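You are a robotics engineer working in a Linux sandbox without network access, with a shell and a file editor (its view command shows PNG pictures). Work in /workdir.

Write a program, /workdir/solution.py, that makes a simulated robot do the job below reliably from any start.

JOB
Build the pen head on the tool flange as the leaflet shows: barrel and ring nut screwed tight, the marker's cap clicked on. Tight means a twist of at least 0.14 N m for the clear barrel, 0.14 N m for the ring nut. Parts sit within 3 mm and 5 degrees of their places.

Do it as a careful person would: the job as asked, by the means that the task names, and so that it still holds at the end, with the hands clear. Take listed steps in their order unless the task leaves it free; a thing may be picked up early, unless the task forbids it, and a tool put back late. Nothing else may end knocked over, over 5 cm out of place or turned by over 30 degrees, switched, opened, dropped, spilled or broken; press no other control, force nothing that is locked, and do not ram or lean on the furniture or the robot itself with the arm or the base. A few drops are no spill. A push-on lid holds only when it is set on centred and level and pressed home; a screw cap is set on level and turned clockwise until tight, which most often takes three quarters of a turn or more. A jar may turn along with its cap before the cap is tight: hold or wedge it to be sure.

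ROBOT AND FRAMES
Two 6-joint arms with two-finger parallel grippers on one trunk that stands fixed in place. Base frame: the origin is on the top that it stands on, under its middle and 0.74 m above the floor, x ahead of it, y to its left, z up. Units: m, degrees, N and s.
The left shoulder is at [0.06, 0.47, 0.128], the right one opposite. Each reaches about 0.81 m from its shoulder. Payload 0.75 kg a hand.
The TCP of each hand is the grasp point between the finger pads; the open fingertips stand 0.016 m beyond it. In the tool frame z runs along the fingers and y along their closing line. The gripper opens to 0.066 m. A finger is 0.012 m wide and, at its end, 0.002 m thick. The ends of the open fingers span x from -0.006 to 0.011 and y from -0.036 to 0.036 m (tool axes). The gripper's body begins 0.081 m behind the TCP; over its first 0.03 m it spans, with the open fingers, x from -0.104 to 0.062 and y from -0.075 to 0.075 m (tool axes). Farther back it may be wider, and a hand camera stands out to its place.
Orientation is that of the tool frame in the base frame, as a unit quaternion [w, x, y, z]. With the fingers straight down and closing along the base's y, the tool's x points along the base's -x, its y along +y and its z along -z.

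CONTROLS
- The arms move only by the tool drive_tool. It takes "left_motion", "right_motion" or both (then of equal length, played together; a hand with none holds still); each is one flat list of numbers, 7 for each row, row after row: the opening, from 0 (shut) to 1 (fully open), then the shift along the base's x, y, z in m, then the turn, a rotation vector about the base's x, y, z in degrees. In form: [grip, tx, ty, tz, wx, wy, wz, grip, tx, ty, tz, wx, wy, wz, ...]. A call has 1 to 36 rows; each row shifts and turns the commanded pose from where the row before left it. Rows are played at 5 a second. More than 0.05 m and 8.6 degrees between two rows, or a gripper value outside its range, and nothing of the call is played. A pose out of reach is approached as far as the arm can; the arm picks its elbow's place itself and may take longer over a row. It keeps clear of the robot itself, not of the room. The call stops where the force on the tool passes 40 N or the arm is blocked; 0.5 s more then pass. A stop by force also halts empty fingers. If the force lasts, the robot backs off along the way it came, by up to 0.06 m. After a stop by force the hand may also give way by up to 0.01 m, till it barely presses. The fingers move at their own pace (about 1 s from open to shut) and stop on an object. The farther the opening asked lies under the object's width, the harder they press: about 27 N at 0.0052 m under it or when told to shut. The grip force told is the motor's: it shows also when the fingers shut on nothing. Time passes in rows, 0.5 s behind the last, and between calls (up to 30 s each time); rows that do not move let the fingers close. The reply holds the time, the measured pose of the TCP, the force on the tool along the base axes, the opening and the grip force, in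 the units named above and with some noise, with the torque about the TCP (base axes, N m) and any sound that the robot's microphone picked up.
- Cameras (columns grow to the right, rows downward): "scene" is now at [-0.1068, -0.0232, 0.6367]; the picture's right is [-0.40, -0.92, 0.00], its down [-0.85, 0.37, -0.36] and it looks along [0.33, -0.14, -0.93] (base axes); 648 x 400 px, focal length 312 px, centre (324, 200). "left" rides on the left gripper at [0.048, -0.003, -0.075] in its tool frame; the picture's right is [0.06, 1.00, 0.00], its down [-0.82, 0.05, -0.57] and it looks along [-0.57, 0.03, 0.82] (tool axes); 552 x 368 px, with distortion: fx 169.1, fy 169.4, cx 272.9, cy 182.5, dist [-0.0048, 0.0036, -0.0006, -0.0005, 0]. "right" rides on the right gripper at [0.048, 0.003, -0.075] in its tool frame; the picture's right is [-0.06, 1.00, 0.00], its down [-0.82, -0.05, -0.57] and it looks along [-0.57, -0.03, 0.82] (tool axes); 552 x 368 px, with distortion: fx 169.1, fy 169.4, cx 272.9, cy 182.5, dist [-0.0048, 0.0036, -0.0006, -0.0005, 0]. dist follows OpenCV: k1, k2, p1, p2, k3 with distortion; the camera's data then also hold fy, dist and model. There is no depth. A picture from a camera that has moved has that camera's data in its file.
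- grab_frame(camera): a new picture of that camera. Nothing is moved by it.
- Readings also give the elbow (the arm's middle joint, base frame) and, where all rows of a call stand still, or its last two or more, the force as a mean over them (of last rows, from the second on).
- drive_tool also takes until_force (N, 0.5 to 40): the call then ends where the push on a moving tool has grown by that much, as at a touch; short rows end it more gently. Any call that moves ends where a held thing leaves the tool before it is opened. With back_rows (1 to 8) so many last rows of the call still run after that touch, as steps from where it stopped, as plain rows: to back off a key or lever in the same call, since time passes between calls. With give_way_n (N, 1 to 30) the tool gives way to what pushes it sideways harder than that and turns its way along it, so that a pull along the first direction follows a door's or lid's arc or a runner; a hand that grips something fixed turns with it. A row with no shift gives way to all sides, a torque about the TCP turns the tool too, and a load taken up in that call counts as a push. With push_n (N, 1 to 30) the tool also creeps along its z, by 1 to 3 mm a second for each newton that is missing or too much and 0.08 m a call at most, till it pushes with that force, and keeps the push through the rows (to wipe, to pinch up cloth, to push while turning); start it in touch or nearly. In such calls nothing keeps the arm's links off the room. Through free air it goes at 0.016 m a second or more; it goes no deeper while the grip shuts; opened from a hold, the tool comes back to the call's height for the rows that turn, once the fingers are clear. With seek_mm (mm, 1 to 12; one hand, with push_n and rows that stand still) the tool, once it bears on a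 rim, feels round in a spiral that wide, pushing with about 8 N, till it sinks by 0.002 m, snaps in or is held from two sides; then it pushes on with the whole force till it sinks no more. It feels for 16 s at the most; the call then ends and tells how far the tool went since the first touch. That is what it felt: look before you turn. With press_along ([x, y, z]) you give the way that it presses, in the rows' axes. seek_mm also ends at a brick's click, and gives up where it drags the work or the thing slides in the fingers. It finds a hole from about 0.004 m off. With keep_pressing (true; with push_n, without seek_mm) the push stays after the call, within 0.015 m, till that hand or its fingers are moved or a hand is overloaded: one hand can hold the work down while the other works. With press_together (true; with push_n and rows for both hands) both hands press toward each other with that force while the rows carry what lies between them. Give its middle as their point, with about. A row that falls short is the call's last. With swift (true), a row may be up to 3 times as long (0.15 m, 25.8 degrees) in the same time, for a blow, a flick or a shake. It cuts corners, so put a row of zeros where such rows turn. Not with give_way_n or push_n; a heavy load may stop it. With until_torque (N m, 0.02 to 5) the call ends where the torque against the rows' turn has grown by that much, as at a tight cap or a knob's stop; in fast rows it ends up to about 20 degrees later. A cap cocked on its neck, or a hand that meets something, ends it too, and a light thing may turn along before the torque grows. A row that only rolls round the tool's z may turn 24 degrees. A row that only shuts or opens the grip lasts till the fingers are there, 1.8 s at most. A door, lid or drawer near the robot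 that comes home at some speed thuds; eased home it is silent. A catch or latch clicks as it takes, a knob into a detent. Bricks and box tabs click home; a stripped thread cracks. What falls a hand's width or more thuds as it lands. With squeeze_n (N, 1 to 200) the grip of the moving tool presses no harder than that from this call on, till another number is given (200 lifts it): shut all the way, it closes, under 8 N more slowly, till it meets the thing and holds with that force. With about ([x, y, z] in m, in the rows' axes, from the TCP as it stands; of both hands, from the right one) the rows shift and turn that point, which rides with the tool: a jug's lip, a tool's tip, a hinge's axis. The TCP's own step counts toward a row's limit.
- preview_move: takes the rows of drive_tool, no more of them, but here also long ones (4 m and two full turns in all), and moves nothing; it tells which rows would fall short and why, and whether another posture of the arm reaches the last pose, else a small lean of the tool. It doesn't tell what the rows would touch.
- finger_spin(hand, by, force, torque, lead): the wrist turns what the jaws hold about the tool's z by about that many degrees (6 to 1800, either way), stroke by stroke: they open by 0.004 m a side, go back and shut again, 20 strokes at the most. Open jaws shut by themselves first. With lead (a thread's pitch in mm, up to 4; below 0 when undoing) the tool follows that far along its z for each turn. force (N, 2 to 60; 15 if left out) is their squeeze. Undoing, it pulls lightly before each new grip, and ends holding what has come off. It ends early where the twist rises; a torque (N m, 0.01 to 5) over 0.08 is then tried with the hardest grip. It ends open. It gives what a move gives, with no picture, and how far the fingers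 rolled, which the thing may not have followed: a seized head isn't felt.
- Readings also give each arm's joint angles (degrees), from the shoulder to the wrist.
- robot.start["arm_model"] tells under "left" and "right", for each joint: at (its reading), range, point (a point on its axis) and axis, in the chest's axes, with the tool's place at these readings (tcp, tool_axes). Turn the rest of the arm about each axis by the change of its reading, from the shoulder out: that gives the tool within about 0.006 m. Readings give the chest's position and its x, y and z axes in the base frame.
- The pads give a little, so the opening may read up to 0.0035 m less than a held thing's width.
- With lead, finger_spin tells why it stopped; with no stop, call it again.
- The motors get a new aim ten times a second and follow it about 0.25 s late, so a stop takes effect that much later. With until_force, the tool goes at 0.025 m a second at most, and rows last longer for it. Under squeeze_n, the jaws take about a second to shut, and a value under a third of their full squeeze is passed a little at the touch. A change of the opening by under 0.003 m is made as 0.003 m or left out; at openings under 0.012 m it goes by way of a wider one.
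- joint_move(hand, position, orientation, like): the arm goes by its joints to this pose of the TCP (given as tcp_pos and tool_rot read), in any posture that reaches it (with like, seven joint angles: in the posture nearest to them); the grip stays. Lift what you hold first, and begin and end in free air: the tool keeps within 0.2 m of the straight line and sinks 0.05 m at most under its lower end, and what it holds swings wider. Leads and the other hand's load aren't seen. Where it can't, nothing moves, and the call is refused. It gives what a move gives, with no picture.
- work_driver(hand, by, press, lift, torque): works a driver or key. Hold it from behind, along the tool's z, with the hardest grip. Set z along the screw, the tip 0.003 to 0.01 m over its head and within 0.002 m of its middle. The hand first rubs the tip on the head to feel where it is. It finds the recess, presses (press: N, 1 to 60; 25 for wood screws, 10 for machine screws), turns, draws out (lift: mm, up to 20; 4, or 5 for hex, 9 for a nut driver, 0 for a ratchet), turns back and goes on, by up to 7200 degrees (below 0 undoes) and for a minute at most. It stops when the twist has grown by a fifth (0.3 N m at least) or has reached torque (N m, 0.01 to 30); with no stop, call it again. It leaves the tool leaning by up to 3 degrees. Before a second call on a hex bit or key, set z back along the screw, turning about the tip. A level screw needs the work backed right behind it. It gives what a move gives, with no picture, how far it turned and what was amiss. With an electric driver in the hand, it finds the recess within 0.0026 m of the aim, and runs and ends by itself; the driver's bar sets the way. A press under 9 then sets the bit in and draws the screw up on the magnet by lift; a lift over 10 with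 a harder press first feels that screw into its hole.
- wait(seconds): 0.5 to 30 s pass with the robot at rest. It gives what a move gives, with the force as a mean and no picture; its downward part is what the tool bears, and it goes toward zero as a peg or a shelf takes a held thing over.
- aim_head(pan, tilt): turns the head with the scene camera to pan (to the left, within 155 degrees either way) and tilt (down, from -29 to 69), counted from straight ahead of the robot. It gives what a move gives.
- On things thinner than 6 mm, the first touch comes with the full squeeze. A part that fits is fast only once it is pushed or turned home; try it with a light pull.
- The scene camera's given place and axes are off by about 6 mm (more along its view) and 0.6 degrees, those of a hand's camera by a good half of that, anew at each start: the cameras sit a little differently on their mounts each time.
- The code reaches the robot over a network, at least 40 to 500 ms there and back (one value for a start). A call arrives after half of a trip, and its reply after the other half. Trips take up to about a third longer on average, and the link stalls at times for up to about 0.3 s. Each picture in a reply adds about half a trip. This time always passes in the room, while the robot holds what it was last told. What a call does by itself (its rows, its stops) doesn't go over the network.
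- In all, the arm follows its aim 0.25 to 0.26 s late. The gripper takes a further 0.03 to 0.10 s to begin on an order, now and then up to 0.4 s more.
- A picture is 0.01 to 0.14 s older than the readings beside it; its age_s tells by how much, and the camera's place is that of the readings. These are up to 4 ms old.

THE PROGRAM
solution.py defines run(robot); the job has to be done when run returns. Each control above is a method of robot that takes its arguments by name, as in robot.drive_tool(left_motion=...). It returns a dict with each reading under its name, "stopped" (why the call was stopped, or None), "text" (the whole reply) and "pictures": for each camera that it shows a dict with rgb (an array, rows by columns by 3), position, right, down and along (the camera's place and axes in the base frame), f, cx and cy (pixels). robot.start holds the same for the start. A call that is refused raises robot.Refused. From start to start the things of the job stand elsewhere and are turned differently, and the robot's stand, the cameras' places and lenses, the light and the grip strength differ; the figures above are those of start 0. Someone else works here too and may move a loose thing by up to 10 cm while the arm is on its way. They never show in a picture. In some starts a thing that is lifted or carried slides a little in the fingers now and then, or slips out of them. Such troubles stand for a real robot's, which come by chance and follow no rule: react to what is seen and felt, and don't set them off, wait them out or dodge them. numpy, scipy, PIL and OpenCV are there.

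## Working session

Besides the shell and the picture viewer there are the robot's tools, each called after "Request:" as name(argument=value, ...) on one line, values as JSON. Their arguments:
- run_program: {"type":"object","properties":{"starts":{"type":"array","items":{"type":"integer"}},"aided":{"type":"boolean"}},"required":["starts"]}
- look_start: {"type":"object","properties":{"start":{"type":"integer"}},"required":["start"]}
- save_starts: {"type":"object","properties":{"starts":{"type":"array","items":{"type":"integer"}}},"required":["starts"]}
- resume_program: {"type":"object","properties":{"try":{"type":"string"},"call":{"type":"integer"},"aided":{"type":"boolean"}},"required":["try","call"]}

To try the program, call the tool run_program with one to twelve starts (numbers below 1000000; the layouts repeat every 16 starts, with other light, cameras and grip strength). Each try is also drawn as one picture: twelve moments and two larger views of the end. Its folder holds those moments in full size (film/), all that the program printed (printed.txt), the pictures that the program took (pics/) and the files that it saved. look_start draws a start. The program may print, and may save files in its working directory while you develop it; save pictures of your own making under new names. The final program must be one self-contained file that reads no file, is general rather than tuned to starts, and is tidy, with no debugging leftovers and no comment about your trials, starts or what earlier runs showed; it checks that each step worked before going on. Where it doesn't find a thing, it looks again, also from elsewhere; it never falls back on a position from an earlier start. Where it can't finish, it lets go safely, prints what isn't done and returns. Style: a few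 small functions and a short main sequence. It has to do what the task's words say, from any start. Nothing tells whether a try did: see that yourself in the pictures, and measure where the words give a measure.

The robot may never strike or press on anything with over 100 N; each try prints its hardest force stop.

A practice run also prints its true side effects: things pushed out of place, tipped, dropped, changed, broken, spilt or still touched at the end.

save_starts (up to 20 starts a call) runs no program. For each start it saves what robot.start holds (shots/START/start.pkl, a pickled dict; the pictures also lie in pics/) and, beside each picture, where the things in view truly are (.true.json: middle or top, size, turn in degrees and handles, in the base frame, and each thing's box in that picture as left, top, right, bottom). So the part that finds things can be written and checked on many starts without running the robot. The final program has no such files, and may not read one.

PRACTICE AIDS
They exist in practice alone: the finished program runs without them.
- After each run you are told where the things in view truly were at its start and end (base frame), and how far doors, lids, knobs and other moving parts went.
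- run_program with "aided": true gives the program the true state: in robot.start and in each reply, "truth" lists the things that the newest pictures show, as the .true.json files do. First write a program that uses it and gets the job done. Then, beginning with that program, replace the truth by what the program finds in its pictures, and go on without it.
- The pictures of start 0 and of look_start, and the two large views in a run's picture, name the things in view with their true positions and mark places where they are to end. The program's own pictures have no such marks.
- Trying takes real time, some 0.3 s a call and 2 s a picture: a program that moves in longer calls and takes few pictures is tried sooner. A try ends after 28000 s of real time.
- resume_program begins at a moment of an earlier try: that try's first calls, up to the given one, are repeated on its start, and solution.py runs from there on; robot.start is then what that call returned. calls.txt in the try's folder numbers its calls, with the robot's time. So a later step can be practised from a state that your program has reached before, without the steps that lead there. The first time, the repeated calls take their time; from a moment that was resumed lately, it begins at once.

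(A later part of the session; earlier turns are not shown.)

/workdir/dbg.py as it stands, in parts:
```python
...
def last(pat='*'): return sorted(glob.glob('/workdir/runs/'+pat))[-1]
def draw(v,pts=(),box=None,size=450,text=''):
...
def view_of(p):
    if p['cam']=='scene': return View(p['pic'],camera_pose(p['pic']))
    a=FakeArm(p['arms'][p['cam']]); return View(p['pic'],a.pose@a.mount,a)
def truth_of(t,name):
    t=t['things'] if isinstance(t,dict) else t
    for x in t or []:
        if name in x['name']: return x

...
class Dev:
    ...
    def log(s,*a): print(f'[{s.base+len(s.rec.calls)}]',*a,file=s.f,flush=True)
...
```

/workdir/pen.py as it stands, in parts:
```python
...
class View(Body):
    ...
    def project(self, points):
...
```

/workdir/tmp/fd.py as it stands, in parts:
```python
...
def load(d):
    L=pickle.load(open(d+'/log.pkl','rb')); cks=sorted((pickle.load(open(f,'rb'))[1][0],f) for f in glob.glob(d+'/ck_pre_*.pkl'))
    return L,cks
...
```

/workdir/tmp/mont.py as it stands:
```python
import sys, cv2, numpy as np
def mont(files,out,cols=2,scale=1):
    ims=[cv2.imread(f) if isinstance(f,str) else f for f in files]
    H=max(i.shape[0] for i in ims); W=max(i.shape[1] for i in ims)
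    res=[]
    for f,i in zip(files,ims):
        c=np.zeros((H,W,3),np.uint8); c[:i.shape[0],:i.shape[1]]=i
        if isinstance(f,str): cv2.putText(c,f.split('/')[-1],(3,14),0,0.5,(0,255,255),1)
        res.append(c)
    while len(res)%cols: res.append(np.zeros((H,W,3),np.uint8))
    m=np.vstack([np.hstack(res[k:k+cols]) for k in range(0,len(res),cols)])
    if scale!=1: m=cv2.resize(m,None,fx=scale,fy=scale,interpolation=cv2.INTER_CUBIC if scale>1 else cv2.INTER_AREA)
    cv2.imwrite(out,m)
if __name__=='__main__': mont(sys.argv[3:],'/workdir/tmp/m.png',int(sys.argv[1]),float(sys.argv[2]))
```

View /workdir/runs/031_start42/film.png

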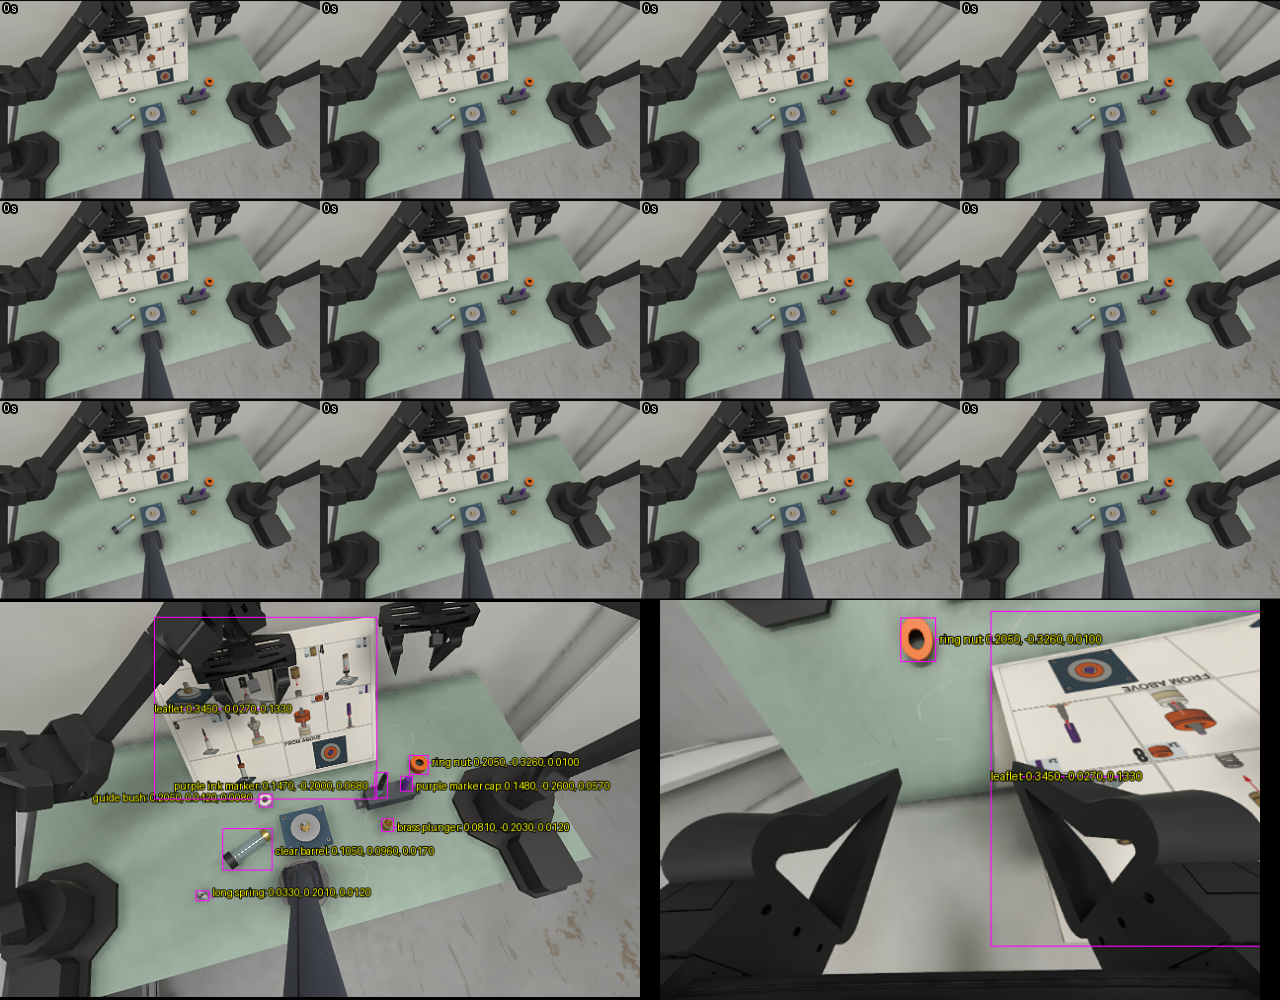

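```bash
cd /workdir; cat > tmp/st.py <<'E'
import pickle,glob,numpy as np,sys
np.set_printoptions(suppress=True,linewidth=220,precision=3)
for n in sorted(int(p.split('/')[1]) for p in glob.glob('shots/*')):
    s=pickle.load(open(f'shots/{n}/start.pkl','rb'))
    if len(sys.argv)>1 and n<int(sys.argv[1]): continue
    print(n,n%16,*[f"{np.array(s[a+'_tcp_pos'])} {np.array(s[a+'_tool_rot']).round(2)} {np.array(s[a+'_joint angles']).round().astype(int)} w{s[a+'_grip_width']}" for a in('left','right')],s['head pan, tilt'],np.array(s['chest position']))
E
python3 tmp/st.py | cut -c1-260
```

```text
0 0 [0.299 0.47  0.247] [-0.01 -0.    1.    0.  ] [  0 -22   0 108   0  94   0] w0.066 [ 0.31  -0.477  0.253] [-0.01 -0.01  1.   -0.  ] [ -2 -20   0 106   0  95  -2] w0.066 [-23.5, 68.8] [0.    0.    0.128]
1 1 [0.3   0.469 0.312] [-0.01  0.    1.    0.  ] [  0 -20   0  94   0 107   0] w0.066 [ 0.267 -0.322  0.319] [-0.01 -0.    1.   -0.  ] [ 36 -17   0  90   0 108  35] w0.066 [-2.0, 63.9] [0.    0.    0.128]
2 2 [0.324 0.142 0.226] [-0.01  0.    1.    0.01] [51 13  0 73  0 95 51] w0.0659 [ 0.268 -0.106  0.227] [-0.   -0.    1.   -0.01] [60 13  0 74  0 95 60] w0.0659 [10.7, 70.9] [0.    0.    0.128]
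3 3 [0.299 0.469 0.243] [-0.01  0.    1.    0.  ] [  0 -22   0 109   0  94   0] w0.0659 [ 0.303 -0.382  0.249] [-0.01 -0.    1.   -0.  ] [ 20 -18   0 105   0  94  20] w0.0659 [-30.2, 68.8] [ 0.    -0.     0.128]
4 4 [0.299 0.47  0.288] [-0.01  0.    1.    0.  ] [  0 -21   0 100   0 102   0] w0.0659 [ 0.254 -0.384  0.295] [-0.01 -0.    1.   -0.  ] [ 24 -26   0 102   0 104  24] w0.0659 [3.4, 68.8] [0.    0.    0.128]
5 5 [0.298 0.47  0.248] [-0.01 -0.    1.    0.  ] [  0 -22   0 108   0  95   0] w0.066 [ 0.291 -0.369  0.254] [-0.01 -0.    1.   -0.  ] [ 24 -20   0 105   0  95  24] w0.066 [-5.3, 68.8] [-0.    -0.     0.128]
6 6 [0.305 0.18  0.288] [-0.01  0.    1.    0.01] [ 50   6   0  71   0 104  50] w0.066 [ 0.274 -0.086  0.226] [-0.01 -0.    1.   -0.01] [61 17  0 68  0 97 60] w0.066 [-10.5, 68.8] [ 0.    -0.     0.128]
7 7 [0.299 0.47  0.244] [-0.01 -0.    1.    0.  ] [  0 -22   0 109   0  94   0] w0.0659 [ 0.309 -0.374  0.25 ] [-0.01 -0.    1.   -0.  ] [ 21 -17   0 103   0  94  21] w0.0659 [-23.1, 68.8] [0.    0.    0.128]
8 8 [0.299 0.469 0.271] [-0.01  0.    1.    0.  ] [  0 -22   0 103   0  99   0] w0.066 [ 0.266 -0.323  0.277] [-0.01 -0.    1.   -0.  ] [ 36 -19   0 100   0 100  35] w0.066 [-10.0, 65.7] [-0.     0.     0.128]
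9 9 [0.299 0.469 0.263] [-0.01  0.    1.    0.  ] [  0 -22   0 105   0  98   0] w0.0659 [ 0.287 -0.39   0.268] [-0.01  0.    1.   -0.  ] [ 20 -21   0 104   0  98  19] w0.0659 [-17.7, 68.8] [0.    0.    0.128]
10 10 [0.285 0.046 0.225] [-0.    0.    1.    0.01] [ 62  27   0  52   0 102  62] w0.066 [ 0.32  -0.268  0.25 ] [-0.01 -0.    1.   -0.  ] [38 -5  0 92  0 95 38] w0.066 [-8.3, 62.4] [-0.     0.     0.128]
11 11 [0.3   0.47  0.324] [-0.01  0.    1.    0.  ] [  0 -19   0  91   0 109   0] w0.0659 [ 0.325 -0.469  0.332] [-0.01 -0.    1.   -0.  ] [  0 -14   0  85   0 110   0] w0.0659 [-8.4, 66.4] [ 0.    -0.     0.128]
12 12 [0.283 0.062 0.294] [-0.01  0.    1.    0.01] [ 61  30   0  33   0 118  61] w0.066 [ 0.285 -0.209  0.316] [-0.01 -0.    1.   -0.01] [ 49   0   0  73   0 108  49] w0.066 [8.1, 68.5] [0.    0.    0.128]
13 13 [0.3   0.47  0.324] [-0.01  0.    1.    0.  ] [  0 -19   0  91   0 109   0] w0.066 [ 0.291 -0.36   0.336] [-0.01 -0.    1.   -0.  ] [ 26 -15   0  85   0 111  25] w0.066 [-11.5, 68.6] [-0.     0.     0.128]
14 14 [0.3   0.471 0.324] [-0.01  0.    1.   -0.  ] [  0 -19   0  91   0 109   0] w0.0661 [ 0.272 -0.319  0.345] [-0.01 -0.    1.   -0.  ] [ 36 -14   0  82   0 113  35] w0.0661 [12.8, 68.8] [0.    0.    0.128]
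15 15 [0.299 0.469 0.276] [-0.01  0.    1.    0.  ] [  0 -21   0 102   0 100   0] w0.066 [ 0.278 -0.408  0.283] [-0.01 -0.    1.   -0.  ] [ 16 -24   0 103   0 102  16] w0.066 [12.8, 68.8] [ 0.    -0.     0.128]
26 10 [0.288 0.021 0.225] [-0.    0.    1.    0.01] [ 63  35   0  39   0 108  63] w0.0661 [ 0.282 -0.214  0.289] [-0.01 -0.    1.   -0.01] [ 49  -2   0  81   0 102  49] w0.0661 [-16.1, 68.8] [-0.     0.     0.128]
42 10 [0.29  0.005 0.225] [-0.    0.    1.    0.01] [ 64  42   0  25   0 114  64] w0.0661 [ 0.303 -0.288  0.228] [-0.01 -0.    1.   -0.  ] [ 37 -10   0 101   0  90  37] w0.0661 [-14.6, 66.5] [ 0.    -0.     0.128]
58 10 [0.3   0.469 0.316] [-0.01  0.    1.    0.  ] [  0 -20   0  93   0 108   0] w0.066 [ 0.285 -0.209  0.321] [-0.01 -0.    1.   -0.01] [ 49   1   0  71   0 109  49] w0.066 [-30.3, 64.1] [ 0.    -0.     0.128]
74 10 [0.288 0.03  0.267] [-0.01  0.    1.    0.01] [ 62  40   0  20   0 121  62] w0.0659 [ 0.311 -0.28   0.335] [-0.01 -0.    1.   -0.01] [ 37  -4   0  74   0 111  37] w0.0659 [-2.5, 68.1] [ 0.    -0.     0.128]
100 4 [0.3   0.47  0.297] [-0.01  0.    1.    0.  ] [  0 -20   0  98   0 104   0] w0.0659 [ 0.286 -0.306  0.304] [-0.01 -0.    1.   -0.  ] [ 36 -13   0  90   0 104  36] w0.0659 [13.9, 65.2] [ 0.    -0.     0.128]
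101 5 [0.299 0.47  0.25 ] [-0.01 -0.    1.    0.  ] [  0 -22   0 108   0  95   0] w0.066 [ 0.291 -0.449  0.256] [-0.01  0.    1.   -0.  ] [  5 -23   0 108   0  96   5] w0.066 [9.9, 68.8] [ 0.    -0.     0.128]
102 6 [0.33  0.127 0.271] [-0.01  0.    1.    0.01] [ 52  18   0  57   0 106  52] w0.0661 [ 0.33  -0.128  0.226] [-0.01 -0.    1.   -0.01] [52 16  0 69  0 96 52] w0.0661 [-1.2, 71.6] [-0.     0.     0.128]
103 7 [0.299 0.47  0.272] [-0.01 -0.    1.    0.  ] [  0 -21   0 103   0  99   0] w0.0659 [ 0.327 -0.5    0.278] [-0.01  0.    1.    0.  ] [ -6 -16   0  97   0 100  -6] w0.0659 [-11.0, 68.8] [-0.    -0.     0.128]
104 8 [0.3   0.469 0.321] [-0.01  0.    1.    0.  ] [  0 -19   0  92   0 108   0] w0.0661 [ 0.251 -0.383  0.326] [-0.01 -0.    1.   -0.  ] [ 24 -24   0  95   0 110  24] w0.0661 [-21.4, 68.8] [-0.     0.     0.128]
105 9 [0.3   0.469 0.324] [-0.01  0.    1.    0.  ] [  0 -19   0  91   0 109   0] w0.066 [ 0.288 -0.423  0.356] [-0.01  0.    1.   -0.  ] [ 12 -18   0  84   0 115  12] w0.066 [-2.4, 68.8] [0.    0.    0.128]
106 10 [0.29  0.007 0.225] [-0.01  0.    1.    0.01] [ 64  41   0  27   0 113  63] w0.066 [ 0.32  -0.269  0.258] [-0.01 -0.    1.   -0.  ] [38 -5  0 90  0 96 38] w0.066 [-10.1, 65.4] [-0.    -0.     0.128]
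107 11 [0.3   0.47  0.303] [-0.01  0.    1.    0.  ] [  0 -20   0  96   0 105   0] w0.066 [ 0.281 -0.411  0.308] [-0.01 -0.    1.   -0.  ] [ 15 -22   0  97   0 106  15] w0.066 [15.8, 68.8] [-0.     0.     0.128]
108 12 [0.281 0.061 0.226] [-0.01  0.    1.    0.01] [ 62  23   0  58   0 100  61] w0.066 [ 0.278 -0.22   0.301] [-0.01 -0.    1.   -0.01] [ 49  -3   0  80   0 104  49] w0.066 [-3.1, 67.1] [-0.    -0.     0.128]
109 13 [0.3   0.47  0.299] [-0.01  0.    1.    0.  ] [  0 -20   0  97   0 104   0] w0.066 [ 0.291 -0.446  0.304] [-0.01  0.    1.   -0.  ] [  6 -22   0  97   0 105   6] w0.066 [-29.4, 65.1] [0.    0.    0.128]
110 14 [0.299 0.471 0.27 ] [-0.01 -0.    1.   -0.  ] [  0 -22   0 104   0  99   0] w0.066 [ 0.261 -0.328  0.276] [-0.01 -0.    1.   -0.  ] [ 35 -20   0 101   0 100  35] w0.066 [13.8, 68.8] [-0.     0.     0.128]
111 15 [0.299 0.469 0.245] [-0.01  0.    1.    0.  ] [  0 -22   0 109   0  94   0] w0.066 [ 0.249 -0.336  0.251] [-0.01 -0.    1.   -0.  ] [ 35 -23   0 109   0  96  35] w0.066 [1.0, 68.8] [-0.     0.     0.128]
112 0 [0.3  0.47 0.32] [-0.01 -0.    1.    0.  ] [  0 -19   0  92   0 108   0] w0.0659 [ 0.276 -0.315  0.325] [-0.01 -0.    1.   -0.  ] [ 36 -14   0  87   0 109  36] w0.0659 [-19.1, 65.5] [ 0.    -0.     0.128]
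113 1 [0.3   0.47  0.299] [-0.01  0.    1.    0.  ] [  0 -20   0  97   0 104   0] w0.0659 [ 0.256 -0.393  0.306] [-0.01 -0.    1.   -0.  ] [ 22 -26   0 100   0 107  21] w0.0659 [-27.3, 68.8] [0.    0.    0.128]
114 2 [0.331 0.124 0.226] [-0.01  0.    1.    0.01] [52 17  0 68  0 97 52] w0.066 [ 0.275 -0.085  0.226] [-0.   -0.    1.   -0.01] [61 17  0 67  0 97 60] w0.066 [4.9, 61.5] [-0.    -0.     0.128]
115 3 [0.299 0.469 0.259] [-0.01  0.    1.    0.  ] [  0 -22   0 106   0  97   0] w0.0659 [ 0.331 -0.443  0.265] [-0.01  0.    1.   -0.  ] [  6 -16   0  99   0  97   6] w0.0659 [-29.6, 67.0] [0.    0.    0.128]
```

```bash
cd /workdir; grep -n "EVENT  stopped" -B22 -A6 runs/030_start2/out.txt | cut -c1-220 | head -60; echo; sed -n 1,200p runs/030_start4/out.txt | grep -E "DROP|find spring|identify|examine|PRINT|begin take|close_on|fit.* spring" | cut -c1-170 | head -70
```

```text
230-[429]     glide True n4 gap[0.1 0.8 0. ] f[0.0, 0.9, -3.4] foot 41.3
231-[429] set_in  left
232-[431]     begin set the plunger in: left n2 [126. -29.  86.] yaw150 pitch-0
233-[434]     begin watch: right n2 [ 124. -138.  131.] yaw270 pitch35
234-[436]   fit13 plunger s0.61 [ 3.  -0.6 70.5] ax[-1.  -0.6] T[ 2.9 -0.9 71. ] t1 flange s0.88
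235-[436]   fit14 plunger s0.61 [ 3.1 -0.7 71.4] ax[-4.6  1.3] T[ 3.7 -1.3 71. ] t1 flange s0.88
236-[436] pass_gate  left  
237-[437]     glide True n1 gap[0.1 0.5 1. ] f[0.8, -7.2, 0.8] foot 60.0
238-[437]     settle True n0 gap[0.1 0.5 0. ] 0.4
239-[439]   fit15 plunger s0.61 [-0.2 -0.9 60.3] ax[-0.4 -0.1] T[-0.2 -2.  60. ] t0 flange s0.87
240-[439]   fit16 plunger s0.64 [ 0.  -0.9 60.9] ax[-4.2  1.3] T[ 0.6 -2.3 60. ] t0 flange s0.87
241-[444]     glide False n5 gap[-0.  -2.1 -4.1] f[0.8, 3.5, 2.9] foot 56.1
242-[445] rise  left plunger
243-[451]     glide True n6 gap[-0.5 -0.9  0.4] f[0.2, 1.1, -3.3]
244-[451] inspect  left plunger
245-[454]     begin watch: right n2 [ 124. -116.  140.] yaw270 pitch35
246-[456]   fit17 plunger s0.68 [ 0.6  3.2 55.7] ax[-0.  0.] T[ 0.7  2.  56. ] t0 flange s0.89
247-[456]   fit18 plunger s0.71 [ 1.1  3.4 55.9] ax[-2.4  0. ] T[ 1.2  2.  56. ] t0 flange s0.89
248-[456]     is_on_flange True
249-[456]   TROUBLE in inspect : the plunger does not sit right
250-[456] PRINT Setback: the plunger does not sit right.
251-[456] back_off 
252:[465]     drive left EVENT  stopped in row 3 (left hand): the force on the tool passed its limit at 40 N (the readings are from after the stop) (hand on the other arm); the commanded pose is now the measured one
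253-[468]     glide False n11 gap[-1.2  3.8 41.3] f[1.8, -9.4, 1.6]
254-[474] MARK pre_plunger_474
255-[474] locate  plunger
256-[477]     begin watch: left n2 [124.  62. 140.] yaw90 pitch35
257-[480]     begin watch: right n2 [  79. -106.  140.] yaw240 pitch35
258-[482]   fit19 plunger s0.80 [ 0.9  2.8 56.2] ax[-0.  0.] T[ 0.7  2.  56. ] t0 flange s0.84

[36]     find spring [ -30.5 -107.     0. ] ax[0. 0.] T[ -31.3 -106.     0. ] t0
[41]     begin take the spring: right n3 [  92. -135.   27.] yaw270 pitch-0
[42]   fit1 spring s0.64 [ -30.9 -107.2    0.1] ax[-0.  0.] T[ -31.3 -106.     0. ] t0
[44]     begin take the spring: right n2 [  91. -135.   27.] yaw270 pitch-0
[46] PRINT Setback: the spring is no longer where it was seen.
[65]     find spring [-103.   -87.1    0. ] ax[0. 0.] T[-103.3  -85.     0. ] t0
[79]     identify 0.75
[79]     examine spring n14 [-104.3  -85.3    0. ] ax[0. 0.] z1.00 T[-103.3  -85.     0. ] t0
[83]     begin take the spring: right n2 [  19. -114.   27.] yaw240 pitch-0
[84]   fit2 spring s0.55 [-104.4  -84.5   -0.2] ax[-0. -0.] T[-103.3  -85.     0. ] t0
[86]     begin take the spring: right n2 [  19. -113.   27.] yaw240 pitch-0
[89]   fit3 spring s0.60 [-104.3  -83.9   -0.5] ax[-0. -0.] T[-103.3  -85.     0. ] t0
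[94]     close_on right w0.0154 F33.5
[100]     DROP spring [  19. -111.  114.] yaw240 pitch0
[102] PRINT Setback: the spring slipped out of the fingers.
[117]     find spring [   1.8 -106.3    8.1] ax[-14.8 -55.3] T[   1.8 -103.4    8. ] t90
[134]     identify 0.20
[134] PRINT Setback: the spring is not where it was seen.
[137]     find spring [  57.2 -276.3    8.1] ax[40.5 40.5] T[  -9.8 -123.5    8. ] t90
[147]     identify 0.00
[147] PRINT Setback: the spring is not where it was seen.
[150]     find spring [  71.7 -254.5    8.1] ax[-28.6 -49.6] T[   4.7 -104.6    8. ] t90
[160]     identify 0.15
[160] PRINT Setback: the spring is not where it was seen.
[163]     find spring [  71.7 -254.5    8.1] ax[-28.6 -49.6] T[   4.7 -104.6    8. ] t90
[173]     identify 0.13
[173] PRINT Setback: the spring is not where it was seen.
[176]     find spring [  87.8 -218.3    0. ] ax[0. 0.] T[  -1.3 -115.    -4. ] t90
[188]     identify 0.00
[188] PRINT Setback: the spring is not where it was seen.
[191]     find spring [  39.8 -419.4    8.1] ax[-14.8  55.3] T[   1.8 -126.6    8. ] t90
[240]     identify 0.45
[240]     examine spring n49 [  36.6 -424.1    8.1] ax[ 0.  57.3] z0.00 T[  -1.3 -127.     8. ] t90
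[242] PRINT Setback: no room to take the spring.
[245]     find spring [  -8.8 -126.3    8.1] ax[40.5 40.5] T[  -9.8 -123.5    8. ] t90
[261]     identify 0.21
[261] PRINT Setback: the spring is not where it was seen.
[264]     find spring [  33.1 -398.2    0. ] ax[0. 0.] T[  -1.3 -115.    -4. ] t90
[311]     identify 0.42
[311]     examine spring n47 [  37.7 -424.3    8.1] ax[ 0.  57.3] z0.00 T[  -1.3 -127.     8. ] t90
[313] PRINT Setback: no room to take the spring.
[316]     find spring [-163.8 -453.     8.1] ax[-55.3  14.8] T[  10.3 -118.1    8. ] t90
[377]     identify 0.28
[377] PRINT Setback: the spring is not where it was seen.
[380]     find spring [  32.5 -394.3    8.1] ax[ 14.8 -55.3] T[  -4.4 -103.4    8. ] t90
[429]     identify 0.44
[429]     examine spring n49 [  37.7 -424.3    8.1] ax[ 0.  57.3] z0.00 T[  -1.3 -127.     8. ] t90
[431] PRINT Setback: no room to take the spring.
```

```bash
cd /workdir; cat tmp/pics.py tmp/ed.py; cat > tmp/lp.py <<'E'
import sys; sys.path[:0]=['/workdir']
from dbg import *
L=pickle.load(open(last(sys.argv[1])+'/log.pkl','rb'))
lo,hi=int(sys.argv[2]),int(sys.argv[3]); name=sys.argv[4]; half=int(sys.argv[5]) if len(sys.argv)>5 else 50
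ims=[]
for p in L['pics']:
    if lo<=p['call']<=hi:
        v=view_of(p); t=truth_of(p['truth'],name)
        if not t: continue
        c=v.project(np.array(t['centre']))
        ims.append(draw(v,[],box=(*c,half),size=380,text=f"{p['call']} {p['cam']}"))
n=min(len(ims),4); ims+= [ims[0]*0]*(-len(ims)%n)
cv2.imwrite('tmp/m.png',np.vstack([np.hstack(ims[i:i+n]) for i in range(0,len(ims),n)]))
E
python3 tmp/lp.py '030_start4' 115 262 spring 45; sed -n 1,400p runs/030_start4/out.txt | grep -E "find spring|identify|examine|PRINT|begin take|close_on|fit.* spring" | cut -c1-170 | sed -n 44,75p
```

```text
import sys; sys.path.insert(0,'/workdir')
from dbg import *
# pics.py RUN call... : pictures taken at these calls
L=pickle.load(open(last(sys.argv[1])+'/log.pkl','rb'))
ims=[]
for p in L['pics']:
    if str(p['call']) in sys.argv[2:]:
        im=np.ascontiguousarray(p['pic']['rgb'][:,:,::-1]); im=cv2.copyMakeBorder(im,0,400-im.shape[0],0,648-im.shape[1],0); cv2.putText(im,f"{p['call']} {p['cam']}",(3,14),0,0.5,(0,255,255),1); ims.append(im)
mont(ims,'/workdir/tmp/m.png',min(len(ims),int(os.environ.get('C',2))))
def sub(f,a,b):
    f='/workdir/'+f; s=open(f).read(); assert s.count(a)==1,(f,a,s.count(a)); open(f,'w').write(s.replace(a,b))
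def between(f,a,b,new):
    f='/workdir/'+f; s=open(f).read(); i=s.index(a); j=s.index(b,i) if b else len(s); open(f,'w').write(s[:i]+new+s[j:])
[380]     find spring [  32.5 -394.3    8.1] ax[ 14.8 -55.3] T[  -4.4 -103.4    8. ] t90
[429]     identify 0.44
[429]     examine spring n49 [  37.7 -424.3    8.1] ax[ 0.  57.3] z0.00 T[  -1.3 -127.     8. ] t90
[431] PRINT Setback: no room to take the spring.
[434]     find spring [  57.2 -276.3    8.1] ax[40.5 40.5] T[  -9.8 -123.5    8. ] t90
[444]     identify 0.00
[444] PRINT Setback: the spring is not where it was seen.
[447]     find spring [-39.6 -37.1  20.3] ax[-28.6  49.6] T[   4.7 -125.4    8. ] t90
[458]     identify 0.53
[458]     examine spring n11 [  -1.6 -115.1    0. ] ax[0. 0.] z1.00 T[  -1.3 -115.    -4. ] t90
[463]     begin take the spring: right n3 [ 116. -144.   28.] yaw340 pitch-10
[464]   fit4 spring s0.40 [   4.8 -114.5    0. ] ax[-0. -0.] T[  -1.3 -115.    -4. ] t90
[466]     begin take the spring: right n2 [ 123. -142.   28.] yaw330 pitch-10
[469] PRINT Setback: the spring is no longer where it was seen.
[488]     find spring NOT FOUND
[491]     find spring [-53.4 -11.7  20.3] ax[ 0.  57.3] T[  -1.3 -127.     8. ] t90
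[506]     identify 0.26
[506] PRINT Setback: the spring is not where it was seen.
[509]     find spring NOT FOUND
[512]     find spring [-217.8  429.2    0. ] ax[0. 0.] T[  -1.3 -115.    -4. ] t90
[528]     identify 0.19
[528] PRINT Setback: the spring is not where it was seen.
[531]     find spring NOT FOUND
[534]     find spring [ -86.8 -147.3    8.1] ax[40.5 40.5] T[  -9.8 -123.5    8. ] t90
[546]     identify 0.64
[546]     examine spring n10 [  -8.2 -127.1    8.1] ax[28.6 49.6] z0.00 T[  -7.3 -125.4    8. ] t90
[550]     begin take the spring: left n2 [ 123. -142.   19.] yaw60 pitch40
[551]   fit5 spring s0.63 [  -5.9 -124.7    6.2] ax[25.4 50.7] T[  -6.6 -125.6    6.3] t90
[553]     begin take the spring: left n2 [ 125. -139.   19.] yaw63 pitch40
[556]   fit6 spring s0.72 [  -5.6 -124.1    7.1] ax[25.7 50.5] T[  -6.7 -125.6    6.2] t90
[567]     close_on left w0.0157 F33.0
[595]     find spring [-62.3 270.7   0. ] ax[0. 0.] T[-60.3 269.    0. ] t0
```

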